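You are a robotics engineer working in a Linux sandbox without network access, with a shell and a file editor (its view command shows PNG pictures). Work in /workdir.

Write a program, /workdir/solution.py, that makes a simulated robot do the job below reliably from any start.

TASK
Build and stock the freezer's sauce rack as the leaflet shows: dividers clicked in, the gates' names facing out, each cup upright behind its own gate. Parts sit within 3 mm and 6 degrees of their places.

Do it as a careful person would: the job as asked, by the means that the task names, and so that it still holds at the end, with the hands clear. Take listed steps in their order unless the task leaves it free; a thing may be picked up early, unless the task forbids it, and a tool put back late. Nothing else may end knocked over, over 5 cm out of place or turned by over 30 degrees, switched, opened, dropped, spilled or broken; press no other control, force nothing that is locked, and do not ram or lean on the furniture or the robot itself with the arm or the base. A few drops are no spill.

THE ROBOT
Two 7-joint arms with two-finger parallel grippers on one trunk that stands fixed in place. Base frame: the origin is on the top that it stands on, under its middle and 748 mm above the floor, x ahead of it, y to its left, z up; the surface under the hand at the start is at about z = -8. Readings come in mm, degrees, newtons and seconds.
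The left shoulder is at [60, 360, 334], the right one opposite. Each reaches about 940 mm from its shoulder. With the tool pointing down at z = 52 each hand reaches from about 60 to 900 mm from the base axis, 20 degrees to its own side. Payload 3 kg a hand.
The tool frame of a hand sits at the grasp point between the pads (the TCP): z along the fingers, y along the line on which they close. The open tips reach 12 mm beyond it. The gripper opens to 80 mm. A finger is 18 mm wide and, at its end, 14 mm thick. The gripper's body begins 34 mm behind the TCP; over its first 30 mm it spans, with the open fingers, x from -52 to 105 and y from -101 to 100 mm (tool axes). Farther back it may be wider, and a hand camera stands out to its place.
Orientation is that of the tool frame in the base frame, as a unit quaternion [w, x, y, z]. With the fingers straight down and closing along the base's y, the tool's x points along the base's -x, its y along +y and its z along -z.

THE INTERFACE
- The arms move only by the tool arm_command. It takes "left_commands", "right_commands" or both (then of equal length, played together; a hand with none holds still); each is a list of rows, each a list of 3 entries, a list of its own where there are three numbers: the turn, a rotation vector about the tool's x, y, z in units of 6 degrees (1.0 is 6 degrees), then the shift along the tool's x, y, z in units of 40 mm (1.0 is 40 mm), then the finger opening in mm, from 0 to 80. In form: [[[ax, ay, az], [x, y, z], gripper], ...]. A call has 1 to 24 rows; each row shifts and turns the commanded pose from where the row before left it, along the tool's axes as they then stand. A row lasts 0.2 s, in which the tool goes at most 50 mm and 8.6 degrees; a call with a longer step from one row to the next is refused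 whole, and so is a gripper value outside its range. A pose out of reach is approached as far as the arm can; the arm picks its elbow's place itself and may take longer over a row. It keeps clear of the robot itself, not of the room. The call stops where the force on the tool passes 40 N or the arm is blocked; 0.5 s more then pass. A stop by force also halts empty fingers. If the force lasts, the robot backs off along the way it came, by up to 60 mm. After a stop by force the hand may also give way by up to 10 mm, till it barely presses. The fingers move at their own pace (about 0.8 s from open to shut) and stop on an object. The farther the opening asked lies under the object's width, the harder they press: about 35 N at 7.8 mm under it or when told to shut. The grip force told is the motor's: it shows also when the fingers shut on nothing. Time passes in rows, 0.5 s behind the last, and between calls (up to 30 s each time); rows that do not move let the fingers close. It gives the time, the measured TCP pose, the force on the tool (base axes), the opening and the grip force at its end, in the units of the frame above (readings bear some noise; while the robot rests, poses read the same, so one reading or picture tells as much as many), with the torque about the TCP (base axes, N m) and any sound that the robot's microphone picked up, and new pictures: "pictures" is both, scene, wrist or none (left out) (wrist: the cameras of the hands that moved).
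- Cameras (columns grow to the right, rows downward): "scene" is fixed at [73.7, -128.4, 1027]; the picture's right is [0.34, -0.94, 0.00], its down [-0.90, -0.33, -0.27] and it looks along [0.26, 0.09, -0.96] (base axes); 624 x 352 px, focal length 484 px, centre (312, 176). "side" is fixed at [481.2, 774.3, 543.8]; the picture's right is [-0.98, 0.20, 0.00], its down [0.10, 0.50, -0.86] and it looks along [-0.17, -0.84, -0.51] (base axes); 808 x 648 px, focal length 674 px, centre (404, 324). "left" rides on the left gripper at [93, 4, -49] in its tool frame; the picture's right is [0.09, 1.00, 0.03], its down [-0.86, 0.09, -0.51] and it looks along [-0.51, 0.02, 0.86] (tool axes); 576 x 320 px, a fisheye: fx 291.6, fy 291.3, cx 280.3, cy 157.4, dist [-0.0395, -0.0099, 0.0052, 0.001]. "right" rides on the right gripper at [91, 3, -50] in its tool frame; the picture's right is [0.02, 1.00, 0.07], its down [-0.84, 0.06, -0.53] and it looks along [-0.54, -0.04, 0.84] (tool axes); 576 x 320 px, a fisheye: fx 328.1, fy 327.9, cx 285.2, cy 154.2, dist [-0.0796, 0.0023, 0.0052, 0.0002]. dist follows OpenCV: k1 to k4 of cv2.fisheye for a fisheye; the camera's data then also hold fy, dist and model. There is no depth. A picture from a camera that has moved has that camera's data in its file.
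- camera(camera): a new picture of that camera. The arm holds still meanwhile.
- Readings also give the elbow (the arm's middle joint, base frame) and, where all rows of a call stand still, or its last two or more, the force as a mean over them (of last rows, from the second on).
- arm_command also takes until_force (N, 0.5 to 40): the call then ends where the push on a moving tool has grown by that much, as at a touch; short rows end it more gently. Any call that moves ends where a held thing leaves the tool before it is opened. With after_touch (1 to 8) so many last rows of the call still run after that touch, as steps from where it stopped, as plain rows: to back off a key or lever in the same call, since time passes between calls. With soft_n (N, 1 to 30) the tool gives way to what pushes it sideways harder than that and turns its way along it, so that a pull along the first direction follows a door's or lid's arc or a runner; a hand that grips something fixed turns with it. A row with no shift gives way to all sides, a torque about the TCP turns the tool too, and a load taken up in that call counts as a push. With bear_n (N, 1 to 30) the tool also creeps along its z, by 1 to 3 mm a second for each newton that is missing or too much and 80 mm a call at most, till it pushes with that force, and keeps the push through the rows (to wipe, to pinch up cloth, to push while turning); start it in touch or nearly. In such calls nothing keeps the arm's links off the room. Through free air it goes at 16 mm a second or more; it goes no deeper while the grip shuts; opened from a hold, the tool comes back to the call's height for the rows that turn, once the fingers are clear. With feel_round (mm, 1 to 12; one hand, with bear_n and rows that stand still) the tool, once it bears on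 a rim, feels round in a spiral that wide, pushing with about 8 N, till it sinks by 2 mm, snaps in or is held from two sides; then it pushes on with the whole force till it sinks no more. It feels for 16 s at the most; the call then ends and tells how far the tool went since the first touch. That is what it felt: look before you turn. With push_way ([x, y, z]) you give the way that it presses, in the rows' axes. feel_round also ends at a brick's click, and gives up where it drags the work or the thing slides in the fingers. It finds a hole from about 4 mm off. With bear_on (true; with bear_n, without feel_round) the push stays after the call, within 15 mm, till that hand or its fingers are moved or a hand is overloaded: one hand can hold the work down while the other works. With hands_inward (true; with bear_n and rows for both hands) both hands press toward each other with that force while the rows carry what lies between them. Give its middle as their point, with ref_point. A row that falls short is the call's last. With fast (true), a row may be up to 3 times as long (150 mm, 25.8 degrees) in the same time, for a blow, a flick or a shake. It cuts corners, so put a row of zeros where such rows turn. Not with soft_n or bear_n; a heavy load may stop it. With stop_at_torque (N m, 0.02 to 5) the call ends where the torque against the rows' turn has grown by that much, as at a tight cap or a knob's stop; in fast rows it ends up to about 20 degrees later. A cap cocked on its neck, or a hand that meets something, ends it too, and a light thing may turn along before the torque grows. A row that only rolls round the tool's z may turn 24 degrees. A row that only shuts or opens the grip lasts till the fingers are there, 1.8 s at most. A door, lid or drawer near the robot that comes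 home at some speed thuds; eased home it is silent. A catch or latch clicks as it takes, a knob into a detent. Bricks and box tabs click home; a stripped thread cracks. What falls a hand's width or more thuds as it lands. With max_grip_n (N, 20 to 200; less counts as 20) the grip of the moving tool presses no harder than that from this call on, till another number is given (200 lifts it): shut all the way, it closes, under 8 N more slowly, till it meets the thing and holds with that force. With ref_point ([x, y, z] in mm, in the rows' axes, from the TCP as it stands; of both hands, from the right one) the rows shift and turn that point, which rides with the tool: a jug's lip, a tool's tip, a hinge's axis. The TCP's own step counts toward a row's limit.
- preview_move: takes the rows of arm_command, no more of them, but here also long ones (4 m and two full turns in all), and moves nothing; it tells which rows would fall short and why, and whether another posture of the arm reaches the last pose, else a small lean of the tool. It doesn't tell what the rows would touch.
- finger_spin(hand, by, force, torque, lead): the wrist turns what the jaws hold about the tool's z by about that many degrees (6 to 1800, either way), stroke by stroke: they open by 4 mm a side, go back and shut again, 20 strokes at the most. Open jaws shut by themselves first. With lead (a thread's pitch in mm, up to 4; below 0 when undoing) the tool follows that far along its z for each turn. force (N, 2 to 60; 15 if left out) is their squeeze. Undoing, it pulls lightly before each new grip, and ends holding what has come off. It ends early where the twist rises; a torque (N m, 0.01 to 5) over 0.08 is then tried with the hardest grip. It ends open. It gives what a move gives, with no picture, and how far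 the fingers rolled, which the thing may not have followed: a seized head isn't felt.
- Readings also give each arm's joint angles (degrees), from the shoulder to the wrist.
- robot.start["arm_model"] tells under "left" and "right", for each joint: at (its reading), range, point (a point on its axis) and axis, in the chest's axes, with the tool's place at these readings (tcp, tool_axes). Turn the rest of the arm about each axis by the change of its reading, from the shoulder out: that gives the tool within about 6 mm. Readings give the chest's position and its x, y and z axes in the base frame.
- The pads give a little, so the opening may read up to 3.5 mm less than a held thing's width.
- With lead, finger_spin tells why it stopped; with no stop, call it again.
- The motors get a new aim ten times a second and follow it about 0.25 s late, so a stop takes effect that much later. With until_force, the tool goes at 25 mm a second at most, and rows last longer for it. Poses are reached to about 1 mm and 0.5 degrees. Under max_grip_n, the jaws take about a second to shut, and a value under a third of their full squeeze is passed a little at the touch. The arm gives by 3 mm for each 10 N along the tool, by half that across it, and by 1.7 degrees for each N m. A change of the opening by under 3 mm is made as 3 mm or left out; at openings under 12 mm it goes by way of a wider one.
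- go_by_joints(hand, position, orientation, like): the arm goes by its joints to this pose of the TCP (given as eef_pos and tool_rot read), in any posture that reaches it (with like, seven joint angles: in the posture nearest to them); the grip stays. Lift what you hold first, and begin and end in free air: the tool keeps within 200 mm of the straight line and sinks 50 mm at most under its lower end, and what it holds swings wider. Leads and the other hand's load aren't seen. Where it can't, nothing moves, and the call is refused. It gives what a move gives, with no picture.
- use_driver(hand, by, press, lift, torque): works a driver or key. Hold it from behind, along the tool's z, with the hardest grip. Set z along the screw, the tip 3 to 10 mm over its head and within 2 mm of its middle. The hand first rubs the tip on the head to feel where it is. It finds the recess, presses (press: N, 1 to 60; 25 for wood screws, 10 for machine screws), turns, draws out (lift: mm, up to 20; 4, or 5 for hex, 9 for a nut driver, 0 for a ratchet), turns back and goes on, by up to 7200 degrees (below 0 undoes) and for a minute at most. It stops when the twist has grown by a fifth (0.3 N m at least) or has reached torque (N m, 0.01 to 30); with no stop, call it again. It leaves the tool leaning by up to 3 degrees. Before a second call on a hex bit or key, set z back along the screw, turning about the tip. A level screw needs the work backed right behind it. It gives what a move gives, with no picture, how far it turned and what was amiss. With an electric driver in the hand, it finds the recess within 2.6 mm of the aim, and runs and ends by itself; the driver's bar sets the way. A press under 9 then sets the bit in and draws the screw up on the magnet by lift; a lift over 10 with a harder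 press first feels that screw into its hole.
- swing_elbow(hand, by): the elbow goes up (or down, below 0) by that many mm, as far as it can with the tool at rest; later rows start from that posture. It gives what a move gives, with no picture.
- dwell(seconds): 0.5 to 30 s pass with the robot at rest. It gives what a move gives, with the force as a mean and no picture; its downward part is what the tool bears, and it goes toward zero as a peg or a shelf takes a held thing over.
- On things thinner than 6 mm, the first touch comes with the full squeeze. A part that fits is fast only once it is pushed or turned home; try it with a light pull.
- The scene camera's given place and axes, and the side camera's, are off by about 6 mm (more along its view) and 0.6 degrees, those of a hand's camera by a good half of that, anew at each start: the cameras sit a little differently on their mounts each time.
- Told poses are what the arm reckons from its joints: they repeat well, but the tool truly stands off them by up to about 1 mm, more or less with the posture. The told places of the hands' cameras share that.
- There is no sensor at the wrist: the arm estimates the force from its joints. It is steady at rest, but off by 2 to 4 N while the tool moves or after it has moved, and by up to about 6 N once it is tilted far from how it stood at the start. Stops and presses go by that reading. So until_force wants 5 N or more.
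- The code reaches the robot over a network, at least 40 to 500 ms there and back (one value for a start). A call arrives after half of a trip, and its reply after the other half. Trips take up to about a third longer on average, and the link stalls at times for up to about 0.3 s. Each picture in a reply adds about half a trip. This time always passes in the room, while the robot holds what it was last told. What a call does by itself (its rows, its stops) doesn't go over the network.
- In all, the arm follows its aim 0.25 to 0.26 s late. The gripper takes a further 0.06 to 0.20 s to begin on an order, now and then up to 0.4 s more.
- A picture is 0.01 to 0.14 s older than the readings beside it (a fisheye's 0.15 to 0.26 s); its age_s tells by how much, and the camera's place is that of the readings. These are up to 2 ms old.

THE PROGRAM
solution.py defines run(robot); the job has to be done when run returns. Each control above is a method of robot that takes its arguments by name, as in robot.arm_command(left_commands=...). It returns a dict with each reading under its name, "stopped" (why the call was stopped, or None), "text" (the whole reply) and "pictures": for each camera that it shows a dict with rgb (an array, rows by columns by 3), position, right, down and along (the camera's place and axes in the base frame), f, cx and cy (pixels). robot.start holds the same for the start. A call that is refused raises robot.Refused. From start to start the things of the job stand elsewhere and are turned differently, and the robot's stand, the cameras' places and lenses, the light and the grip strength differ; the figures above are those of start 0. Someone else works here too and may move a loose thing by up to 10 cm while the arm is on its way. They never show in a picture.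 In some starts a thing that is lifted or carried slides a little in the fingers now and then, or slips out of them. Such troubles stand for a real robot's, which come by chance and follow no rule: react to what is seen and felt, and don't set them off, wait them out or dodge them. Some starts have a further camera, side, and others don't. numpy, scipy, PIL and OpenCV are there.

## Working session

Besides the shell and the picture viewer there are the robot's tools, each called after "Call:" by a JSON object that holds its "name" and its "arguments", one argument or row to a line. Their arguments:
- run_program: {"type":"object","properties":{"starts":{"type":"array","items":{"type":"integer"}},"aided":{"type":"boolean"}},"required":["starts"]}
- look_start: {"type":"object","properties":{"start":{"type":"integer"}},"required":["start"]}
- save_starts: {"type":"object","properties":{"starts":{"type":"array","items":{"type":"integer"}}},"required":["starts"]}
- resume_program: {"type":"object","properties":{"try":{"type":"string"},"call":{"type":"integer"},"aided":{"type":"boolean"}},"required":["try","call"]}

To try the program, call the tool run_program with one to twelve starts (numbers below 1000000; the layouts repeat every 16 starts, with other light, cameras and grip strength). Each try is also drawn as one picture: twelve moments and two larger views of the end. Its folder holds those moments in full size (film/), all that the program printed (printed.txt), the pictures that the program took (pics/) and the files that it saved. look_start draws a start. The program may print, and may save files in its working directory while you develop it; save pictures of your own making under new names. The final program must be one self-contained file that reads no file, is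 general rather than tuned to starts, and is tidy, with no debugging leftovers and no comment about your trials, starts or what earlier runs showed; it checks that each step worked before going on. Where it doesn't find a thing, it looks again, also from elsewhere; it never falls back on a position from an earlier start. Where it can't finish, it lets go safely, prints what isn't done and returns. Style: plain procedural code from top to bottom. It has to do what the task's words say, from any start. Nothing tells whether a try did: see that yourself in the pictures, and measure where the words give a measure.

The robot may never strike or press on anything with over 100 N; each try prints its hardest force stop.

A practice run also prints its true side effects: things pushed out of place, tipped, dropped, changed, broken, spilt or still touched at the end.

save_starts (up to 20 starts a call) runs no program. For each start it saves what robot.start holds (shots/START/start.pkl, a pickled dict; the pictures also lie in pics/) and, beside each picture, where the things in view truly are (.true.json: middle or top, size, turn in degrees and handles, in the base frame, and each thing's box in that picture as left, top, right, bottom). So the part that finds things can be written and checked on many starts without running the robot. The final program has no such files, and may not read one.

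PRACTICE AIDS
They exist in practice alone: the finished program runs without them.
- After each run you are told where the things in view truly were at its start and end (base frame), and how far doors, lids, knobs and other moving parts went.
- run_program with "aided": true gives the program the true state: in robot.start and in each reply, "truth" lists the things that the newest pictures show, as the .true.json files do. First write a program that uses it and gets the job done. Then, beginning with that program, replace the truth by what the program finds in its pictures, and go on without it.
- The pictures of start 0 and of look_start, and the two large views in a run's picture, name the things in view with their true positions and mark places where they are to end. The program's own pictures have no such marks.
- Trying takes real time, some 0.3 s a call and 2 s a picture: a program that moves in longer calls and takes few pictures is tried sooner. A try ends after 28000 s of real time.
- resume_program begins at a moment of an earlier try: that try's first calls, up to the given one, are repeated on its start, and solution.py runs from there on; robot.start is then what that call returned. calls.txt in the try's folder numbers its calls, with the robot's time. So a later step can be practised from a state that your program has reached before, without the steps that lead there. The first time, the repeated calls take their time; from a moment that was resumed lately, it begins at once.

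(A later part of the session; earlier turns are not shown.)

Call:
{"name": "run_program", "arguments": {
  "starts": [208,209,210,211,212,213,214,215,216,217,218,219]
}}

```text
start 208: the program ran to its end; ended at 1023 s after 537 calls; force stops 0; side effects: none; picture: runs/029_start208/film.png
truly, at the start (base frame, mm): red marinara gate middle [513.0, -260.0, 18.0], turned 101.0 degrees; black back stop middle [502.0, -182.0, 25.0], turned 98.0 degrees; red marinara cup middle [375.0, -282.0, 13.0], turned -88.0 degrees; red marinara cup middle [352.0, -171.0, 13.0], turned -93.0 degrees; red marinara cup middle [376.0, -367.0, 13.0], turned -75.0 degrees; yellow alfredo gate middle [444.0, -190.0, 18.0], turned -82.0 degrees; black back stop middle [455.0, -268.0, 25.0], turned -78.0 degrees; yellow alfredo cup middle [230.0, -278.0, 13.0], turned -10.0 degrees; green pesto gate middle [524.0, -338.0, 18.0], turned 98.0 degrees; black back stop middle [465.0, -346.0, 25.0], turned -82.0 degrees; green pesto cup middle [311.0, -407.0, 13.0], turned -111.0 degrees; green pesto cup middle [195.0, -156.0, 13.0], turned 93.0 degrees; white divider middle [316.0, 314.0, 17.0], turned 92.0 degrees; white divider middle [317.0, 269.0, 17.0], turned 92.0 degrees; white divider middle [319.0, 224.0, 17.0], turned 92.0 degrees; white divider middle [320.0, 178.0, 17.0], turned 91.0 degrees
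truly, at the end (base frame, mm): red marinara gate middle [222.0, 54.0, 17.0], turned -83.0 degrees; black back stop middle [358.0, -60.0, 25.0], turned 98.0 degrees; red marinara cup middle [310.0, 64.0, 27.0], turned -15.0 degrees; red marinara cup middle [254.0, 57.0, 27.0], turned -121.0 degrees; red marinara cup middle [368.0, 73.0, 27.0], turned 109.0 degrees; yellow alfredo gate middle [231.0, -11.0, 17.0], turned -82.0 degrees; black back stop middle [398.0, 77.0, 25.0], turned -82.0 degrees; yellow alfredo cup middle [262.0, -7.0, 27.0], turned 97.0 degrees; green pesto gate middle [240.0, -76.0, 17.0], turned -82.0 degrees; black back stop middle [294.0, -3.0, 25.0], turned -82.0 degrees; green pesto cup middle [327.0, -64.0, 27.0], turned 177.0 degrees; green pesto cup middle [271.0, -72.0, 27.0], turned 102.0 degrees; white divider middle [314.0, 98.0, 17.0], turned 98.0 degrees; white divider middle [322.0, 34.0, 17.0], turned 97.0 degrees; white divider middle [331.0, -31.0, 17.0], turned 98.0 degrees; white divider middle [339.0, -95.0, 17.0], turned 97.0 degrees

start 209: the program ran to its end; ended at 932 s after 578 calls; force stops 0; side effects: none; picture: runs/029_start209/film.png
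truly, at the start (base frame, mm): red marinara gate middle [537.0, -186.0, 16.0], turned 94.0 degrees; black back stop middle [474.0, -113.0, 24.0], turned 94.0 degrees; red marinara cup middle [264.0, -251.0, 12.0], turned -65.0 degrees; red marinara cup middle [336.0, -342.0, 12.0], turned -37.0 degrees; red marinara cup middle [257.0, -160.0, 12.0], turned -99.0 degrees; yellow alfredo gate middle [485.0, -267.0, 16.0], turned -86.0 degrees; black back stop middle [479.0, -190.0, 24.0], turned 95.0 degrees; yellow alfredo cup middle [373.0, -234.0, 12.0], turned 87.0 degrees; green pesto gate middle [532.0, -109.0, 16.0], turned -83.0 degrees; black back stop middle [543.0, -262.0, 24.0], turned -86.0 degrees; green pesto cup middle [244.0, -354.0, 12.0], turned -21.0 degrees; green pesto cup middle [167.0, -58.0, 12.0], turned -91.0 degrees; white divider middle [331.0, 358.0, 16.0], turned 101.0 degrees; white divider middle [340.0, 314.0, 16.0], turned 101.0 degrees; white divider middle [348.0, 271.0, 16.0], turned 101.0 degrees; white divider middle [357.0, 227.0, 16.0], turned 101.0 degrees
truly, at the end (base frame, mm): red marinara gate middle [240.0, 88.0, 16.0], turned -78.0 degrees; black back stop middle [410.0, 124.0, 23.0], turned 102.0 degrees; red marinara cup middle [325.0, 107.0, 25.0], turned 27.0 degrees; red marinara cup middle [379.0, 119.0, 25.0], turned -15.0 degrees; red marinara cup middle [270.0, 96.0, 25.0], turned -111.0 degrees; yellow alfredo gate middle [253.0, 27.0, 16.0], turned -78.0 degrees; black back stop middle [314.0, 39.0, 23.0], turned -78.0 degrees; yellow alfredo cup middle [284.0, 33.0, 25.0], turned 109.0 degrees; green pesto gate middle [267.0, -36.0, 16.0], turned -78.0 degrees; black back stop middle [382.0, -12.0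, 23.0], turned -78.0 degrees; green pesto cup middle [352.0, -18.0, 25.0], turned -57.0 degrees; green pesto cup middle [298.0, -29.0, 25.0], turned -55.0 degrees; white divider middle [326.0, 139.0, 16.0], turned 102.0 degrees; white divider middle [339.0, 77.0, 16.0], turned 102.0 degrees; white divider middle [352.0, 15.0, 16.0], turned 102.0 degrees; white divider middle [365.0, -47.0, 16.0], turned 102.0 degrees

start 210: the program ran to its end; ended at 911 s after 518 calls; force stops 0; side effects: none; picture: runs/029_start210/film.png
truly, at the start (base frame, mm): red marinara gate middle [465.0, -225.0, 23.0], turned -77.0 degrees; black back stop middle [521.0, -211.0, 30.0], turned -77.0 degrees; red marinara cup middle [280.0, -287.0, 18.0], turned -70.0 degrees; red marinara cup middle [354.0, -168.0, 18.0], turned 26.0 degrees; red marinara cup middle [223.0, -248.0, 18.0], turned -97.0 degrees; yellow alfredo gate middle [503.0, -138.0, 23.0], turned -76.0 degrees; black back stop middle [448.0, -151.0, 30.0], turned 103.0 degrees; yellow alfredo cup middle [132.0, -147.0, 18.0], turned -71.0 degrees; green pesto gate middle [483.0, -299.0, 23.0], turned -77.0 degrees; black back stop middle [538.0, -285.0, 30.0], turned 103.0 degrees; green pesto cup middle [137.0, -72.0, 18.0], turned -104.0 degrees; green pesto cup middle [256.0, -125.0, 18.0], turned -101.0 degrees; white divider middle [267.0, 379.0, 23.0], turned 103.0 degrees; white divider middle [276.0, 337.0, 23.0], turned 102.0 degrees; white divider middle [286.0, 294.0, 23.0], turned 103.0 degrees; white divider middle [296.0, 252.0, 23.0], turned 103.0 degrees
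truly, at the end (base frame, mm): red marinara gate middle [233.0, 133.0, 23.0], turned -83.0 degrees; black back stop middle [301.0, 79.0, 30.0], turned -83.0 degrees; red marinara cup middle [371.0, 149.0, 32.0], turned -18.0 degrees; red marinara cup middle [263.0, 135.0, 32.0], turned 78.0 degrees; red marinara cup middle [317.0, 143.0, 32.0], turned -1.0 degrees; yellow alfredo gate middle [240.0, 71.0, 23.0], turned -83.0 degrees; black back stop middle [402.0, 154.0, 30.0], turned 97.0 degrees; yellow alfredo cup middle [269.0, 74.0, 32.0], turned 3.0 degrees; green pesto gate middle [248.0, 9.0, 23.0], turned -83.0 degrees; black back stop middle [363.0, 23.0, 30.0], turned 97.0 degrees; green pesto cup middle [333.0, 18.0, 32.0], turned -88.0 degrees; green pesto cup middle [277.0, 13.0, 32.0], turned -99.0 degrees; white divider middle [321.0, 175.0, 22.0], turned 97.0 degrees; white divider middle [329.0, 113.0, 22.0], turned 97.0 degrees; white divider middle [336.0, 51.0, 22.0], turned 97.0 degrees; white divider middle [344.0, -11.0, 22.0], turned 97.0 degrees

start 211: the program ran to its end; ended at 862 s after 571 calls; force stops 0; side effects: none; picture: runs/029_start211/film.png
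truly, at the start (base frame, mm): red marinara gate middle [433.0, -465.0, 16.0], turned 94.0 degrees; black back stop middle [364.0, -315.0, 23.0], turned -86.0 degrees; red marinara cup middle [198.0, -293.0, 11.0], turned -92.0 degrees; red marinara cup middle [154.0, -199.0, 11.0], turned -98.0 degrees; red marinara cup middle [193.0, -529.0, 11.0], turned -2.0 degrees; yellow alfredo gate middle [375.0, -469.0, 16.0], turned 94.0 degrees; black back stop middle [427.0, -388.0, 23.0], turned 94.0 degrees; yellow alfredo cup middle [278.0, -299.0, 11.0], turned -93.0 degrees; green pesto gate middle [370.0, -392.0, 16.0], turned 94.0 degrees; black back stop middle [422.0, -311.0, 23.0], turned -86.0 degrees; green pesto cup middle [252.0, -363.0, 11.0], turned -96.0 degrees; green pesto cup middle [256.0, -467.0, 11.0], turned 122.0 degrees; white divider middle [365.0, 248.0, 15.0], turned 104.0 degrees; white divider middle [376.0, 205.0, 15.0], turned 104.0 degrees; white divider middle [386.0, 162.0, 15.0], turned 104.0 degrees; white divider middle [396.0, 119.0, 15.0], turned 104.0 degrees
truly, at the end (base frame, mm): red marinara gate middle [260.0, -17.0, 15.0], turned -106.0 degrees; black back stop middle [301.0, -95.0, 23.0], turned -106.0 degrees; red marinara cup middle [343.0, -42.0, 25.0], turned -156.0 degrees; red marinara cup middle [289.0, -26.0, 25.0], turned 129.0 degrees; red marinara cup middle [397.0, -58.0, 25.0], turned 109.0 degrees; yellow alfredo gate middle [242.0, -79.0, 15.0], turned -106.0 degrees; black back stop middle [337.0, -172.0, 23.0], turned -106.0 degrees; yellow alfredo cup middle [272.0, -87.0, 25.0], turned -27.0 degrees; green pesto gate middle [224.0, -139.0, 15.0], turned -106.0 degrees; black back stop middle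 [426.0, -65.0, 23.0], turned -106.0 degrees; green pesto cup middle [254.0, -148.0, 25.0], turned -119.0 degrees; green pesto cup middle [307.0, -164.0, 25.0], turned -99.0 degrees; white divider middle [359.0, -13.0, 15.0], turned 74.0 degrees; white divider middle [341.0, -74.0, 15.0], turned 74.0 degrees; white divider middle [323.0, -135.0, 15.0], turned 74.0 degrees; white divider middle [306.0, -196.0, 15.0], turned 74.0 degrees

start 212: the program ran to its end; ended at 795 s after 515 calls; force stops 0; side effects: none; picture: runs/029_start212/film.png
truly, at the start (base frame, mm): red marinara gate middle [511.0, -137.0, 17.0], turned 107.0 degrees; black back stop middle [455.0, -154.0, 24.0], turned -73.0 degrees; red marinara cup middle [346.0, -148.0, 12.0], turned -52.0 degrees; red marinara cup middle [179.0, -185.0, 12.0], turned -74.0 degrees; red marinara cup middle [373.0, -352.0, 12.0], turned -111.0 degrees; yellow alfredo gate middle [477.0, -229.0, 17.0], turned 106.0 degrees; black back stop middle [534.0, -212.0, 24.0], turned -70.0 degrees; yellow alfredo cup middle [392.0, -217.0, 12.0], turned 76.0 degrees; green pesto gate middle [556.0, -287.0, 17.0], turned -70.0 degrees; black back stop middle [500.0, -304.0, 24.0], turned -77.0 degrees; green pesto cup middle [223.0, -271.0, 12.0], turned -50.0 degrees; green pesto cup middle [231.0, -370.0, 12.0], turned -161.0 degrees; white divider middle [260.0, 346.0, 16.0], turned 142.0 degrees; white divider middle [296.0, 319.0, 16.0], turned 142.0 degrees; white divider middle [331.0, 291.0, 16.0], turned 142.0 degrees; white divider middle [367.0, 264.0, 16.0], turned 142.0 degrees
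truly, at the end (base frame, mm): red marinara gate middle [238.0, 73.0, 16.0], turned -80.0 degrees; black back stop middle [411.0, 102.0, 23.0], turned -81.0 degrees; red marinara cup middle [268.0, 78.0, 25.0], turned 14.0 degrees; red marinara cup middle [324.0, 86.0, 25.0], turned 30.0 degrees; red marinara cup middle [380.0, 96.0, 25.0], turned 71.0 degrees; yellow alfredo gate middle [249.0, 9.0, 16.0], turned -81.0 degrees; black back stop middle [310.0, 19.0, 23.0], turned -80.0 degrees; yellow alfredo cup middle [280.0, 14.0, 25.0], turned 67.0 degrees; green pesto gate middle [259.0, -55.0, 16.0], turned -80.0 degrees; black back stop middle [377.0, -35.0, 23.0], turned -81.0 degrees; green pesto cup middle [290.0, -49.0, 25.0], turned -10.0 degrees; green pesto cup middle [347.0, -40.0, 25.0], turned 166.0 degrees; white divider middle [327.0, 120.0, 16.0], turned 99.0 degrees; white divider middle [337.0, 56.0, 16.0], turned 100.0 degrees; white divider middle [348.0, -7.0, 16.0], turned 99.0 degrees; white divider middle [359.0, -71.0, 16.0], turned 99.0 degrees

start 213: the program ran to its end; ended at 1055 s after 596 calls; force stops 0; side effects: none; picture: runs/029_start213/film.png
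truly, at the start (base frame, mm): red marinara gate middle [405.0, -292.0, 18.0], turned -96.0 degrees; black back stop middle [462.0, -298.0, 25.0], turned -96.0 degrees; red marinara cup middle [156.0, -102.0, 13.0], turned -82.0 degrees; red marinara cup middle [330.0, -283.0, 13.0], turned -103.0 degrees; red marinara cup middle [175.0, -453.0, 13.0], turned -165.0 degrees; yellow alfredo gate middle [389.0, -442.0, 18.0], turned 84.0 degrees; black back stop middle [397.0, -367.0, 25.0], turned 84.0 degrees; yellow alfredo cup middle [289.0, -360.0, 13.0], turned -89.0 degrees; green pesto gate middle [445.0, -448.0, 18.0], turned -96.0 degrees; black back stop middle [454.0, -373.0, 25.0], turned 84.0 degrees; green pesto cup middle [117.0, -188.0, 13.0], turned -88.0 degrees; green pesto cup middle [306.0, -446.0, 13.0], turned -111.0 degrees; white divider middle [384.0, 279.0, 18.0], turned 83.0 degrees; white divider middle [379.0, 236.0, 18.0], turned 83.0 degrees; white divider middle [374.0, 193.0, 18.0], turned 83.0 degrees; white divider middle [369.0, 149.0, 18.0], turned 83.0 degrees
truly, at the end (base frame, mm): red marinara gate middle [225.0, -41.0, 18.0], turned -77.0 degrees; black back stop middle [391.0, -1.0, 25.0], turned -77.0 degrees; red marinara cup middle [255.0, -35.0, 27.0], turned -91.0 degrees; red marinara cup middle [309.0, -21.0, 27.0], turned -159.0 degrees; red marinara cup middle [362.0, -9.0, 27.0], turned -156.0 degrees; yellow alfredo gate middle [240.0, -102.0, 18.0], turned -77.0 degrees; black back stop middle [299.0, -88.0, 25.0], turned 103.0 degrees; yellow alfredo cup middle [268.0, -95.0, 27.0], turned -124.0 degrees; green pesto gate middle [254.0, -163.0, 18.0], turned -77.0 degrees; black back stop middle [367.0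, -136.0, 25.0], turned 103.0 degrees; green pesto cup middle [283.0, -155.0, 27.0], turned -76.0 degrees; green pesto cup middle [337.0, -144.0, 27.0], turned -67.0 degrees; white divider middle [308.0, 11.0, 17.0], turned 103.0 degrees; white divider middle [323.0, -50.0, 17.0], turned 103.0 degrees; white divider middle [337.0, -111.0, 17.0], turned 103.0 degrees; white divider middle [352.0, -171.0, 17.0], turned 103.0 degrees

start 214: the program ran to its end; ended at 913 s after 555 calls; force stops 0; side effects: none; picture: runs/029_start214/film.png
truly, at the start (base frame, mm): red marinara gate middle [562.0, -234.0, 25.0], turned -108.0 degrees; black back stop middle [586.0, -160.0, 32.0], turned 72.0 degrees; red marinara cup middle [292.0, -227.0, 20.0], turned -78.0 degrees; red marinara cup middle [186.0, -79.0, 20.0], turned -41.0 degrees; red marinara cup middle [360.0, -143.0, 20.0], turned -33.0 degrees; yellow alfredo gate middle [483.0, -290.0, 25.0], turned -108.0 degrees; black back stop middle [530.0, -142.0, 32.0], turned 72.0 degrees; yellow alfredo cup middle [230.0, -261.0, 20.0], turned 4.0 degrees; green pesto gate middle [506.0, -216.0, 25.0], turned -108.0 degrees; black back stop middle [538.0, -308.0, 32.0], turned 72.0 degrees; green pesto cup middle [365.0, -216.0, 20.0], turned -95.0 degrees; green pesto cup middle [323.0, -347.0, 20.0], turned 36.0 degrees; white divider middle [288.0, 373.0, 24.0], turned 116.0 degrees; white divider middle [307.0, 332.0, 24.0], turned 116.0 degrees; white divider middle [327.0, 292.0, 24.0], turned 116.0 degrees; white divider middle [347.0, 252.0, 24.0], turned 116.0 degrees
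truly, at the end (base frame, mm): red marinara gate middle [245.0, 62.0, 24.0], turned -80.0 degrees; black back stop middle [318.0, 10.0, 32.0], turned 100.0 degrees; red marinara cup middle [388.0, 87.0, 34.0], turned -114.0 degrees; red marinara cup middle [276.0, 67.0, 34.0], turned 19.0 degrees; red marinara cup middle [332.0, 78.0, 34.0], turned 69.0 degrees; yellow alfredo gate middle [257.0, -2.0, 24.0], turned -80.0 degrees; black back stop middle [418.0, 93.0, 32.0], turned 100.0 degrees; yellow alfredo cup middle [287.0, 4.0, 34.0], turned -25.0 degrees; green pesto gate middle [268.0, -65.0, 24.0], turned -80.0 degrees; black back stop middle [385.0, -44.0, 32.0], turned 100.0 degrees; green pesto cup middle [299.0, -59.0, 34.0], turned -43.0 degrees; green pesto cup middle [355.0, -49.0, 34.0], turned -16.0 degrees; white divider middle [333.0, 110.0, 24.0], turned 100.0 degrees; white divider middle [344.0, 47.0, 24.0], turned 100.0 degrees; white divider middle [356.0, -16.0, 24.0], turned 100.0 degrees; white divider middle [367.0, -80.0, 24.0], turned 100.0 degrees

start 215: the program ran to its end; ended at 968 s after 554 calls; force stops 0; side effects: none; picture: runs/029_start215/film.png
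truly, at the start (base frame, mm): red marinara gate middle [428.0, -341.0, 18.0], turned 97.0 degrees; black back stop middle [476.0, -260.0, 25.0], turned 97.0 degrees; red marinara cup middle [288.0, -259.0, 14.0], turned -80.0 degrees; red marinara cup middle [236.0, -359.0, 14.0], turned -83.0 degrees; red marinara cup middle [150.0, -478.0, 14.0], turned 105.0 degrees; yellow alfredo gate middle [493.0, -409.0, 18.0], turned 97.0 degrees; black back stop middle [484.0, -334.0, 25.0], turned 97.0 degrees; yellow alfredo cup middle [284.0, -458.0, 14.0], turned 23.0 degrees; green pesto gate middle [420.0, -266.0, 18.0], turned -83.0 degrees; black back stop middle [437.0, -415.0, 25.0], turned 97.0 degrees; green pesto cup middle [342.0, -359.0, 14.0], turned -93.0 degrees; green pesto cup middle [198.0, -275.0, 14.0], turned -106.0 degrees; white divider middle [305.0, 277.0, 18.0], turned 91.0 degrees; white divider middle [306.0, 234.0, 18.0], turned 91.0 degrees; white divider middle [307.0, 191.0, 18.0], turned 91.0 degrees; white divider middle [307.0, 148.0, 18.0], turned 91.0 degrees
truly, at the end (base frame, mm): red marinara gate middle [243.0, -26.0, 18.0], turned -91.0 degrees; black back stop middle [412.0, -28.0, 25.0], turned 90.0 degrees; red marinara cup middle [272.0, -27.0, 27.0], turned -72.0 degrees; red marinara cup middle [327.0, -27.0, 27.0], turned -131.0 degrees; red marinara cup middle [382.0, -27.0, 27.0], turned 153.0 degrees; yellow alfredo gate middle [242.0, -88.0, 18.0], turned -90.0 degrees; black back stop middle [302.0, -89.0, 25.0], turned 90.0 degrees; yellow alfredo cup middle [272.0, -88.0, 27.0], turned 46.0 degrees; green pesto gate middle [242.0, -151.0, 18.0], turned -90.0 degrees; black back stop middle [356.0, -151.0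, 25.0], turned 90.0 degrees; green pesto cup middle [326.0, -151.0, 27.0], turned 175.0 degrees; green pesto cup middle [272.0, -150.0, 27.0], turned -104.0 degrees; white divider middle [335.0, 4.0, 17.0], turned 90.0 degrees; white divider middle [334.0, -58.0, 17.0], turned 90.0 degrees; white divider middle [334.0, -120.0, 17.0], turned 90.0 degrees; white divider middle [333.0, -182.0, 17.0], turned 90.0 degrees

start 216: the program ran to its end; ended at 891 s after 517 calls; force stops 0; side effects: none; picture: runs/029_start216/film.png
truly, at the start (base frame, mm): red marinara gate middle [485.0, -246.0, 16.0], turned 115.0 degrees; black back stop middle [517.0, -315.0, 23.0], turned -65.0 degrees; red marinara cup middle [288.0, -364.0, 11.0], turned -95.0 degrees; red marinara cup middle [283.0, -469.0, 11.0], turned -131.0 degrees; red marinara cup middle [214.0, -404.0, 11.0], turned -54.0 degrees; yellow alfredo gate middle [549.0, -384.0, 16.0], turned 115.0 degrees; black back stop middle [569.0, -291.0, 23.0], turned -65.0 degrees; yellow alfredo cup middle [447.0, -312.0, 11.0], turned -14.0 degrees; green pesto gate middle [537.0, -222.0, 16.0], turned -65.0 degrees; black back stop middle [601.0, -360.0, 23.0], turned 115.0 degrees; green pesto cup middle [185.0, -267.0, 11.0], turned -76.0 degrees; green pesto cup middle [312.0, -277.0, 11.0], turned -95.0 degrees; white divider middle [274.0, 310.0, 15.0], turned 100.0 degrees; white divider middle [282.0, 267.0, 15.0], turned 100.0 degrees; white divider middle [290.0, 224.0, 15.0], turned 100.0 degrees; white divider middle [297.0, 181.0, 15.0], turned 100.0 degrees
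truly, at the end (base frame, mm): red marinara gate middle [239.0, -7.0, 15.0], turned -82.0 degrees; black back stop middle [308.0, -60.0, 23.0], turned -81.0 degrees; red marinara cup middle [269.0, -4.0, 24.0], turned -176.0 degrees; red marinara cup middle [322.0, 5.0, 24.0], turned -89.0 degrees; red marinara cup middle [377.0, 13.0, 24.0], turned -25.0 degrees; yellow alfredo gate middle [248.0, -69.0, 15.0], turned -82.0 degrees; black back stop middle [408.0, 18.0, 23.0], turned 98.0 degrees; yellow alfredo cup middle [277.0, -65.0, 24.0], turned 35.0 degrees; green pesto gate middle [257.0, -131.0, 15.0], turned -81.0 degrees; black back stop middle [371.0, -114.0, 23.0], turned 98.0 degrees; green pesto cup middle [342.0, -120.0, 24.0], turned -115.0 degrees; green pesto cup middle [287.0, -128.0, 24.0], turned -84.0 degrees; white divider middle [326.0, 37.0, 15.0], turned 98.0 degrees; white divider middle [335.0, -24.0, 15.0], turned 98.0 degrees; white divider middle [344.0, -86.0, 15.0], turned 98.0 degrees; white divider middle [353.0, -148.0, 15.0], turned 98.0 degrees

start 217: the program ran to its end; ended at 892 s after 588 calls; force stops 0; side effects: none; picture: runs/029_start217/film.png
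truly, at the start (base frame, mm): red marinara gate middle [479.0, -175.0, 24.0], turned -83.0 degrees; black back stop middle [440.0, -340.0, 31.0], turned -87.0 degrees; red marinara cup middle [337.0, -266.0, 19.0], turned 36.0 degrees; red marinara cup middle [333.0, -191.0, 19.0], turned -119.0 degrees; red marinara cup middle [299.0, -400.0, 19.0], turned -156.0 degrees; yellow alfredo gate middle [430.0, -261.0, 24.0], turned -86.0 degrees; black back stop middle [420.0, -183.0, 31.0], turned -83.0 degrees; yellow alfredo cup middle [197.0, -332.0, 19.0], turned -91.0 degrees; green pesto gate middle [489.0, -254.0, 24.0], turned -82.0 degrees; black back stop middle [499.0, -332.0, 31.0], turned 97.0 degrees; green pesto cup middle [263.0, -213.0, 19.0], turned -56.0 degrees; green pesto cup middle [170.0, -114.0, 19.0], turned -83.0 degrees; white divider middle [396.0, 371.0, 23.0], turned 73.0 degrees; white divider middle [382.0, 327.0, 23.0], turned 73.0 degrees; white divider middle [368.0, 284.0, 23.0], turned 73.0 degrees; white divider middle [355.0, 240.0, 23.0], turned 73.0 degrees
truly, at the end (base frame, mm): red marinara gate middle [227.0, 47.0, 23.0], turned -84.0 degrees; black back stop middle [297.0, -12.0, 31.0], turned -84.0 degrees; red marinara cup middle [316.0, 56.0, 33.0], turned 138.0 degrees; red marinara cup middle [259.0, 50.0, 33.0], turned -103.0 degrees; red marinara cup middle [372.0, 63.0, 33.0], turned -48.0 degrees; yellow alfredo gate middle [234.0, -18.0, 23.0], turned -84.0 degrees; black back stop middle [404.0, 66.0, 31.0], turned -84.0 degrees; yellow alfredo cup middle [266.0, -15.0, 33.0], turned 124.0 degrees; green pesto gate middle [241.0, -84.0, 23.0], turned -84.0 degrees; black back stop middle [361.0,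 -71.0, 31.0], turned 96.0 degrees; green pesto cup middle [330.0, -74.0, 33.0], turned 0.0 degrees; green pesto cup middle [273.0, -80.0, 33.0], turned -124.0 degrees; white divider middle [320.0, 89.0, 23.0], turned 96.0 degrees; white divider middle [327.0, 24.0, 23.0], turned 96.0 degrees; white divider middle [334.0, -41.0, 23.0], turned 96.0 degrees; white divider middle [341.0, -106.0, 23.0], turned 96.0 degrees

start 218: the program ran to its end; ended at 963 s after 576 calls; force stops 0; side effects: none; picture: runs/029_start218/film.png
truly, at the start (base frame, mm): red marinara gate middle [474.0, -311.0, 24.0], turned 96.0 degrees; black back stop middle [482.0, -390.0, 31.0], turned 96.0 degrees; red marinara cup middle [269.0, -293.0, 19.0], turned -83.0 degrees; red marinara cup middle [191.0, -155.0, 19.0], turned -59.0 degrees; red marinara cup middle [362.0, -198.0, 19.0], turned -65.0 degrees; yellow alfredo gate middle [524.0, -225.0, 24.0], turned 96.0 degrees; black back stop middle [533.0, -305.0, 31.0], turned -80.0 degrees; yellow alfredo cup middle [211.0, -412.0, 19.0], turned -118.0 degrees; green pesto gate middle [465.0, -232.0, 24.0], turned 97.0 degrees; black back stop middle [542.0, -384.0, 31.0], turned 93.0 degrees; green pesto cup middle [370.0, -282.0, 19.0], turned -112.0 degrees; green pesto cup middle [321.0, -429.0, 19.0], turned -77.0 degrees; white divider middle [352.0, 283.0, 23.0], turned 85.0 degrees; white divider middle [348.0, 238.0, 23.0], turned 85.0 degrees; white divider middle [344.0, 192.0, 23.0], turned 85.0 degrees; white divider middle [340.0, 146.0, 23.0], turned 85.0 degrees
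truly, at the end (base frame, mm): red marinara gate middle [261.0, 35.0, 23.0], turned -86.0 degrees; black back stop middle [328.0, -28.0, 31.0], turned 93.0 degrees; red marinara cup middle [408.0, 44.0, 33.0], turned -43.0 degrees; red marinara cup middle [292.0, 37.0, 33.0], turned -68.0 degrees; red marinara cup middle [350.0, 40.0, 33.0], turned -4.0 degrees; yellow alfredo gate middle [264.0, -31.0, 23.0], turned -87.0 degrees; black back stop middle [440.0, 45.0, 31.0], turned 93.0 degrees; yellow alfredo cup middle [296.0, -29.0, 33.0], turned -160.0 degrees; green pesto gate middle [268.0, -97.0, 23.0], turned -87.0 degrees; black back stop middle [389.0, -90.0, 31.0], turned 93.0 degrees; green pesto cup middle [300.0, -95.0, 33.0], turned -137.0 degrees; green pesto cup middle [356.0, -92.0, 33.0], turned -55.0 degrees; white divider middle [356.0, 73.0, 23.0], turned 93.0 degrees; white divider middle [360.0, 7.0, 23.0], turned 93.0 degrees; white divider middle [364.0, -58.0, 23.0], turned 93.0 degrees; white divider middle [368.0, -124.0, 23.0], turned 93.0 degrees

start 219: the program ran to its end; ended at 845 s after 538 calls; force stops 0; side effects: none; picture: runs/029_start219/film.png
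truly, at the start (base frame, mm): red marinara gate middle [423.0, -191.0, 15.0], turned 122.0 degrees; black back stop middle [457.0, -346.0, 22.0], turned 119.0 degrees; red marinara cup middle [251.0, -281.0, 10.0], turned -71.0 degrees; red marinara cup middle [301.0, -203.0, 10.0], turned -92.0 degrees; red marinara cup middle [260.0, -407.0, 10.0], turned -66.0 degrees; yellow alfredo gate middle [416.0, -284.0, 15.0], turned -58.0 degrees; black back stop middle [463.0, -253.0, 22.0], turned -57.0 degrees; yellow alfredo cup middle [172.0, -118.0, 10.0], turned -112.0 degrees; green pesto gate middle [376.0, -221.0, 15.0], turned -57.0 degrees; black back stop middle [503.0, -316.0, 22.0], turned -57.0 degrees; green pesto cup middle [355.0, -424.0, 10.0], turned -103.0 degrees; green pesto cup middle [318.0, -333.0, 10.0], turned -85.0 degrees; white divider middle [296.0, 315.0, 14.0], turned 70.0 degrees; white divider middle [282.0, 275.0, 14.0], turned 70.0 degrees; white divider middle [268.0, 234.0, 14.0], turned 70.0 degrees; white divider middle [253.0, 194.0, 14.0], turned 70.0 degrees
truly, at the end (base frame, mm): red marinara gate middle [219.0, 16.0, 14.0], turned -84.0 degrees; black back stop middle [284.0, -39.0, 21.0], turned 97.0 degrees; red marinara cup middle [301.0, 24.0, 23.0], turned 30.0 degrees; red marinara cup middle [248.0, 19.0, 23.0], turned -120.0 degrees; red marinara cup middle [355.0, 31.0, 23.0], turned 91.0 degrees; yellow alfredo gate middle [225.0, -45.0, 14.0], turned -83.0 degrees; black back stop middle [385.0, 34.0, 21.0], turned 97.0 degrees; yellow alfredo cup middle [255.0, -42.0, 23.0], turned -38.0 degrees; green pesto gate middle [232.0, -107.0, 14.0], turned -84.0 degrees; black back stop middle [345.0, -93.0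, 21.0], turned -84.0 degrees; green pesto cup middle [315.0, -98.0, 23.0], turned -89.0 degrees; green pesto cup middle [262.0, -103.0, 23.0], turned -120.0 degrees; white divider middle [305.0, 56.0, 14.0], turned 96.0 degrees; white divider middle [312.0, -5.0, 14.0], turned 96.0 degrees; white divider middle [319.0, -66.0, 14.0], turned 96.0 degrees; white divider middle [326.0, -127.0, 14.0], turned 96.0 degrees
```

```bash
cd /workdir && md5sum solution.py && wc -l solution.py && ls && ls -d runs/029* && ls runs/029_start208 2>/dev/null | head -30; cat chk.py
```

```text
a7228b7cea61f1e803ea47437a4a0c32  solution.py
1795 solution.py
b.sh
ba0.py
chk.py
cups.py
drop.sh
ds.py
e1.py
e2.py
e3.py
ed.py
ev.py
fa.py
fin.sh
geo.py
inhand.py
kin.py
last.sh
lay.py
lg.sh
lib0.py
lib1.py
lib2.py
mkexp.py
mont.py
moved.py
pics
runs
shots
show.py
sol.py
solution.py
src
src_v1
src_v2
src_v3
src_v4
src_v5
src_v6
start0
t1.py
t10.py
t11.py
t12.py
t13.py
t14.py
t15.py
t16.py
t17.py
t18.py
t19.py
t2.py
t20.py
t21.py
t22.py
t23.py
t24.py
t25.py
t26.py
t27.py
t28.py
t29.py
t3.py
t30.py
t31.py
t32.py
t33.py
t34.py
t35.py
t36.py
t37.py
t38.py
t39.py
t4.py
t40.py
t41.py
t42.py
t5.py
t6.py
t7.py
t8.py
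t9.py
v
runs/029_start208
runs/029_start209
runs/029_start210
runs/029_start211
runs/029_start212
runs/029_start213
runs/029_start214
runs/029_start215
runs/029_start216
runs/029_start217
runs/029_start218
runs/029_start219
calls.txt
film
film.png
pics
printed.txt
solution.py
# offsets of the parts from their seats, from recorded truth
from ds import *
import sys
def offsets(T):
    seats=plan_seats([('red',3),('yellow',1),('green',2)])
    g={t['name'][0]:t['centre'] for t in T if t['name'].endswith('gate')}
    z=lambda p:p[0]+1j*p[1]
    f=(z(g['r'])-z(g['g']))/126j;o=z(g['y'])
    for _ in range(2):
        M=[min((t for t in T if t['name'].startswith(s['colour']) and t['name'].endswith(s['kind'])),key=lambda t:abs(z(t['centre'])-o-f*(s['u']+1j*s['v']))) for s in seats]
        f,o=np.polyfit([s['u']+1j*s['v'] for s in seats[:10]],[z(t['centre']) for t in M[:10]],1)
    E=[((z(t['centre'])-o)/f-(s['u']+1j*s['v']))*abs(f) for s,t in zip(seats,M)]
    return E,M,f
if __name__=='__main__':
  A=[]
  for run in runs(sys.argv[1]):
    R=pickle.load(open(f'runs/{run}/rec.pkl','rb'))['rec'][-4:]
    T=list({(t['name'],tuple(t['centre'])):t for r in R for t in r['truth']}.values())
    E,M,f=offsets(T);A.append(E)
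    print(run,'panels %.1f'%max(map(abs,E[:10])),'cups',' '.join('%.1f,%.1f'%(e.real,e.imag) for e in E[10:]),'max %.1f'%max(map(abs,E[10:])),'tilt',max(t['tilt'] for t in M))
  print(np.mean(A,0).round(1))
```

```bash
cd /workdir && ls runs/029_start208/film | head -30; ls runs/029_start208/pics | head -10; ls runs/029_start208/pics | wc -l; head -c 1500 runs/029_start208/calls.txt; echo; for d in runs/029*; do echo $d $(wc -l < $d/calls.txt) $(tail -1 $d/calls.txt | cut -c1-100) ; done; grep -il "slip\|left the\|thud\|crack" runs/029*/calls.txt
```

```text
00_0s.png
01_34s.png
02_69s.png
03_105s.png
04_163s.png
05_243s.png
06_311s.png
07_436s.png
08_606s.png
09_748s.png
10_877s.png
11_1023s.png
000_left.json
000_left.png
000_right.json
000_right.png
000_scene.json
000_scene.png
000_side.json
000_side.png
007_left.json
007_left.png
168
1 1.5 s arm_command
2 3.3 s arm_command
3 4.7 s go_by_joints
4 6.5 s go_by_joints
5 7.9 s dwell
6 8.3 s camera
7 10.4 s go_by_joints
8 11.8 s dwell
9 12.1 s camera
10 14.2 s go_by_joints
11 15.8 s go_by_joints
12 17.2 s dwell
13 17.6 s camera
14 20.9 s go_by_joints
15 22.3 s dwell
16 22.7 s camera
17 26.1 s go_by_joints
18 28.2 s go_by_joints
19 29.7 s dwell
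20 30.1 s camera
21 32.5 s go_by_joints
22 33.9 s dwell
23 34.3 s camera
24 36.7 s go_by_joints
25 38.1 s dwell
26 38.5 s camera
27 41.3 s go_by_joints
28 42.6 s dwell
29 43.0 s camera
30 46.7 s go_by_joints
31 48.2 s dwell
32 48.5 s camera
33 50.5 s go_by_joints
34 51.9 s dwell
35 52.3 s camera
36 55.8 s go_by_joints
37 57.8 s go_by_joints
38 59.2 s dwell
39 59.6 s camera
40 62.9 s go_by_joints
41 64.2 s dwell
42 64.6 s camera
43 67.2 s go_by_joints
44 68.6 s dwell
45 68.9 s camera
46 71.7 s go_by_joints
47 73.1 s dwell
48 73.5 s camera
49 77.2 s go_by_joints
50 78.6 s dwell
51 79.0 s camera
52 80.9 s go_by_joints
53 82.3 s dwell
54 82.6 s camera
55 87.6 s go_by_joints
56 89.4 s go_by_joints
57 90.8 s dwell
58 91.2 s camera
59 93.1 s go_by_joints
60 94.5 s dwell
61 94.9 s camera
62 97.0 s go_by_joints
63 99.4 s go_by_joints
64 100.8 s dwell
65 101.2 s camera
66 105.4 s go_by_joints
67 108.2 s go_by_joints
68 109.6 s dwell
69 110.0 s camera
70 113.2 s go_by_joints
71 116.2 s go_by_joints
72 117.6 s dwell
73 118.0 s camera
74 120.6 s go_by_joints
75 122.4 s go_by_joints
76 123.8 s dwell
77 124.2 s camera
78 126.6 s go_by_j
runs/029_start208 537 537 1023.0 s go_by_joints
runs/029_start209 578 578 932.4 s go_by_joints
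runs/029_start210 518 518 910.4 s go_by_joints
runs/029_start211 571 571 861.7 s go_by_joints
runs/029_start212 514 514 795.4 s go_by_joints
runs/029_start213 596 596 1054.6 s go_by_joints
runs/029_start214 555 555 912.9 s go_by_joints
runs/029_start215 554 554 967.6 s go_by_joints
runs/029_start216 517 517 890.9 s go_by_joints
runs/029_start217 588 588 891.9 s go_by_joints
runs/029_start218 576 576 963.0 s go_by_joints
runs/029_start219 538 538 845.1 s go_by_joints
```

View /workdir/runs/029_start213/film.png

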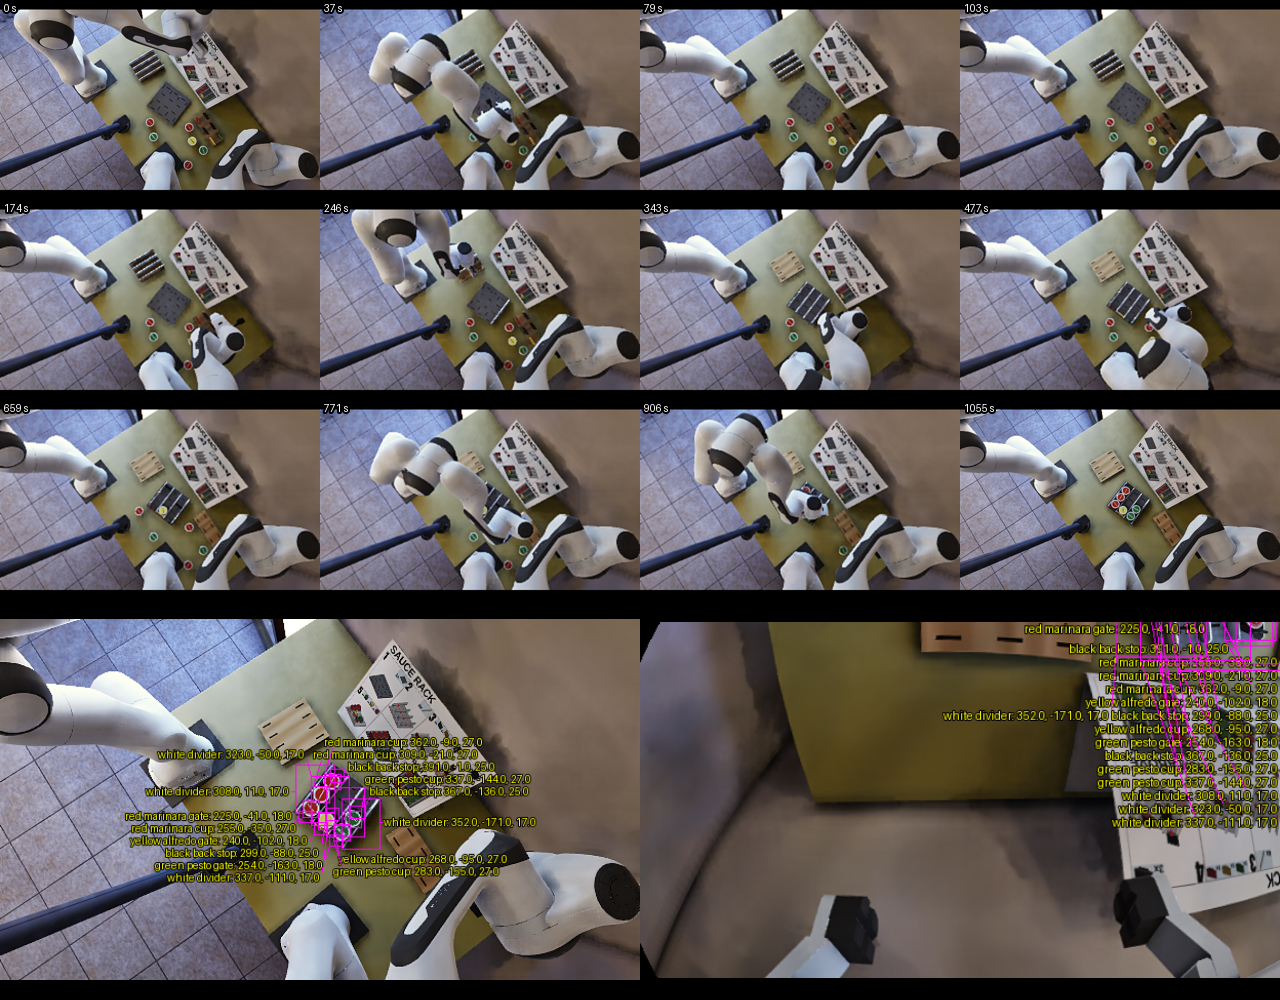

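Call:
{"name": "run_program", "arguments": {
  "starts": [220,221,222,223]
}}

```text
start 220: the program ran to its end; ended at 927 s after 535 calls; force stops 1, the hardest at 40 N; side effects: none; picture: runs/030_start220/film.png
truly, at the start (base frame, mm): red marinara gate middle [451.0, -243.0, 22.0], turned 104.0 degrees; black back stop middle [524.0, -303.0, 29.0], turned 106.0 degrees; red marinara cup middle [185.0, -329.0, 17.0], turned -62.0 degrees; red marinara cup middle [160.0, -121.0, 17.0], turned -109.0 degrees; red marinara cup middle [280.0, -392.0, 17.0], turned -46.0 degrees; yellow alfredo gate middle [487.0, -156.0, 22.0], turned 101.0 degrees; black back stop middle [469.0, -317.0, 29.0], turned 104.0 degrees; yellow alfredo cup middle [324.0, -162.0, 17.0], turned -81.0 degrees; green pesto gate middle [506.0, -229.0, 22.0], turned -73.0 degrees; black back stop middle [432.0, -169.0, 29.0], turned 104.0 degrees; green pesto cup middle [251.0, -239.0, 17.0], turned -105.0 degrees; green pesto cup middle [340.0, -261.0, 17.0], turned -60.0 degrees; white divider middle [360.0, 359.0, 21.0], turned 55.0 degrees; white divider middle [335.0, 323.0, 21.0], turned 55.0 degrees; white divider middle [310.0, 288.0, 21.0], turned 55.0 degrees; white divider middle [285.0, 252.0, 21.0], turned 55.0 degrees
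truly, at the end (base frame, mm): red marinara gate middle [243.0, 60.0, 21.0], turned -81.0 degrees; black back stop middle [376.0, -46.0, 29.0], turned 99.0 degrees; red marinara cup middle [381.0, 80.0, 30.0], turned -34.0 degrees; red marinara cup middle [272.0, 63.0, 30.0], turned -69.0 degrees; red marinara cup middle [328.0, 72.0, 30.0], turned -84.0 degrees; yellow alfredo gate middle [252.0, -2.0, 21.0], turned -81.0 degrees; black back stop middle [312.0, 8.0, 29.0], turned 99.0 degrees; yellow alfredo cup middle [282.0, 1.0, 30.0], turned -52.0 degrees; green pesto gate middle [262.0, -64.0, 21.0], turned -81.0 degrees; black back stop middle [411.0, 87.0, 29.0], turned 99.0 degrees; green pesto cup middle [291.0, -59.0, 30.0], turned -120.0 degrees; green pesto cup middle [345.0, -51.0, 30.0], turned -13.0 degrees; white divider middle [329.0, 105.0, 21.0], turned 99.0 degrees; white divider middle [339.0, 43.0, 21.0], turned 99.0 degrees; white divider middle [349.0, -19.0, 21.0], turned 99.0 degrees; white divider middle [359.0, -81.0, 21.0], turned 99.0 degrees

start 221: the program ran to its end; ended at 881 s after 554 calls; force stops 0; side effects: none; picture: runs/030_start221/film.png
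truly, at the start (base frame, mm): red marinara gate middle [533.0, -256.0, 24.0], turned -73.0 degrees; black back stop middle [453.0, -198.0, 32.0], turned 107.0 degrees; red marinara cup middle [357.0, -162.0, 19.0], turned 115.0 degrees; red marinara cup middle [129.0, -168.0, 19.0], turned -101.0 degrees; red marinara cup middle [421.0, -363.0, 19.0], turned -67.0 degrees; yellow alfredo gate middle [557.0, -332.0, 24.0], turned 107.0 degrees; black back stop middle [476.0, -274.0, 32.0], turned -73.0 degrees; yellow alfredo cup middle [305.0, -416.0, 19.0], turned -82.0 degrees; green pesto gate middle [510.0, -180.0, 24.0], turned -76.0 degrees; black back stop middle [500.0, -350.0, 32.0], turned 110.0 degrees; green pesto cup middle [178.0, -307.0, 19.0], turned 140.0 degrees; green pesto cup middle [368.0, -277.0, 19.0], turned -83.0 degrees; white divider middle [301.0, 356.0, 24.0], turned 98.0 degrees; white divider middle [308.0, 311.0, 24.0], turned 98.0 degrees; white divider middle [314.0, 265.0, 24.0], turned 98.0 degrees; white divider middle [321.0, 220.0, 24.0], turned 98.0 degrees
truly, at the end (base frame, mm): red marinara gate middle [205.0, 41.0, 24.0], turned -75.0 degrees; black back stop middle [378.0, 87.0, 31.0], turned 105.0 degrees; red marinara cup middle [292.0, 65.0, 33.0], turned 118.0 degrees; red marinara cup middle [236.0, 49.0, 33.0], turned -149.0 degrees; red marinara cup middle [348.0, 79.0, 33.0], turned -19.0 degrees; yellow alfredo gate middle [222.0, -22.0, 24.0], turned -75.0 degrees; black back stop middle [284.0, -6.0, 31.0], turned -75.0 degrees; yellow alfredo cup middle [252.0, -14.0, 33.0], turned -161.0 degrees; green pesto gate middle [239.0, -86.0, 24.0], turned -75.0 degrees; black back stop middle [356.0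, -54.0, 31.0], turned 105.0 degrees; green pesto cup middle [327.0, -62.0, 33.0], turned 25.0 degrees; green pesto cup middle [270.0, -78.0, 33.0], turned -85.0 degrees; white divider middle [291.0, 98.0, 23.0], turned 105.0 degrees; white divider middle [308.0, 35.0, 23.0], turned 105.0 degrees; white divider middle [325.0, -29.0, 23.0], turned 105.0 degrees; white divider middle [342.0, -92.0, 23.0], turned 105.0 degrees

start 222: the program ran to its end; ended at 954 s after 615 calls; force stops 1, the hardest at 40 N; side effects: none; picture: runs/030_start222/film.png
truly, at the start (base frame, mm): red marinara gate middle [450.0, -195.0, 18.0], turned 86.0 degrees; black back stop middle [445.0, -274.0, 25.0], turned 86.0 degrees; red marinara cup middle [348.0, -402.0, 13.0], turned -85.0 degrees; red marinara cup middle [232.0, -384.0, 13.0], turned -158.0 degrees; red marinara cup middle [206.0, -290.0, 13.0], turned -93.0 degrees; yellow alfredo gate middle [440.0, -353.0, 18.0], turned 86.0 degrees; black back stop middle [504.0, -278.0, 25.0], turned 86.0 degrees; yellow alfredo cup middle [298.0, -236.0, 13.0], turned -73.0 degrees; green pesto gate middle [509.0, -198.0, 18.0], turned 86.0 degrees; black back stop middle [499.0, -357.0, 25.0], turned 86.0 degrees; green pesto cup middle [366.0, -310.0, 13.0], turned -98.0 degrees; green pesto cup middle [376.0, -229.0, 13.0], turned -96.0 degrees; white divider middle [308.0, 323.0, 17.0], turned 93.0 degrees; white divider middle [311.0, 277.0, 17.0], turned 93.0 degrees; white divider middle [313.0, 232.0, 17.0], turned 93.0 degrees; white divider middle [315.0, 186.0, 17.0], turned 93.0 degrees
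truly, at the end (base frame, mm): red marinara gate middle [267.0, 23.0, 17.0], turned -80.0 degrees; black back stop middle [443.0, 52.0, 25.0], turned 100.0 degrees; red marinara cup middle [354.0, 37.0, 27.0], turned -69.0 degrees; red marinara cup middle [412.0, 47.0, 27.0], turned -125.0 degrees; red marinara cup middle [299.0, 27.0, 27.0], turned -174.0 degrees; yellow alfredo gate middle [277.0, -42.0, 17.0], turned -80.0 degrees; black back stop middle [340.0, -31.0, 25.0], turned 100.0 degrees; yellow alfredo cup middle [309.0, -37.0, 27.0], turned -118.0 degrees; green pesto gate middle [289.0, -107.0, 17.0], turned -80.0 degrees; black back stop middle [408.0, -86.0, 25.0], turned 100.0 degrees; green pesto cup middle [376.0, -91.0, 27.0], turned -24.0 degrees; green pesto cup middle [320.0, -102.0, 27.0], turned -61.0 degrees; white divider middle [357.0, 71.0, 17.0], turned 100.0 degrees; white divider middle [368.0, 6.0, 17.0], turned 100.0 degrees; white divider middle [379.0, -58.0, 17.0], turned 100.0 degrees; white divider middle [389.0, -122.0, 17.0], turned 100.0 degrees

start 223: the program ran to its end; ended at 1032 s after 560 calls; force stops 0; side effects: none; picture: runs/030_start223/film.png
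truly, at the start (base frame, mm): red marinara gate middle [456.0, -193.0, 23.0], turned -84.0 degrees; black back stop middle [463.0, -270.0, 31.0], turned 99.0 degrees; red marinara cup middle [345.0, -250.0, 18.0], turned 76.0 degrees; red marinara cup middle [390.0, -362.0, 18.0], turned 165.0 degrees; red marinara cup middle [315.0, -176.0, 18.0], turned -108.0 degrees; yellow alfredo gate middle [514.0, -187.0, 23.0], turned -84.0 degrees; black back stop middle [521.0, -265.0, 31.0], turned -84.0 degrees; yellow alfredo cup middle [241.0, -270.0, 18.0], turned 2.0 degrees; green pesto gate middle [529.0, -342.0, 23.0], turned -84.0 degrees; black back stop middle [471.0, -348.0, 31.0], turned 96.0 degrees; green pesto cup middle [245.0, -173.0, 18.0], turned -83.0 degrees; green pesto cup middle [219.0, -353.0, 18.0], turned -66.0 degrees; white divider middle [369.0, 388.0, 23.0], turned 101.0 degrees; white divider middle [377.0, 344.0, 23.0], turned 101.0 degrees; white divider middle [386.0, 300.0, 23.0], turned 101.0 degrees; white divider middle [394.0, 256.0, 23.0], turned 101.0 degrees
truly, at the end (base frame, mm): red marinara gate middle [243.0, 85.0, 23.0], turned -96.0 degrees; black back stop middle [417.0, 65.0, 30.0], turned -97.0 degrees; red marinara cup middle [330.0, 74.0, 32.0], turned 55.0 degrees; red marinara cup middle [386.0, 68.0, 32.0], turned 172.0 degrees; red marinara cup middle [273.0, 81.0, 32.0], turned -45.0 degrees; yellow alfredo gate middle [235.0, 20.0, 23.0], turned -97.0 degrees; black back stop middle [297.0, 13.0, 30.0], turned -96.0 degrees; yellow alfredo cup middle [266.0, 16.0, 32.0], turned 82.0 degrees; green pesto gate middle [228.0, -43.0, 23.0], turned -97.0 degrees; black back stop middle [346.0, -57.0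, 30.0], turned 83.0 degrees; green pesto cup middle [259.0, -47.0, 32.0], turned -71.0 degrees; green pesto cup middle [315.0, -54.0, 32.0], turned -116.0 degrees; white divider middle [341.0, 106.0, 22.0], turned 84.0 degrees; white divider middle [334.0, 42.0, 22.0], turned 84.0 degrees; white divider middle [326.0, -22.0, 22.0], turned 84.0 degrees; white divider middle [319.0, -86.0, 22.0], turned 84.0 degrees
```

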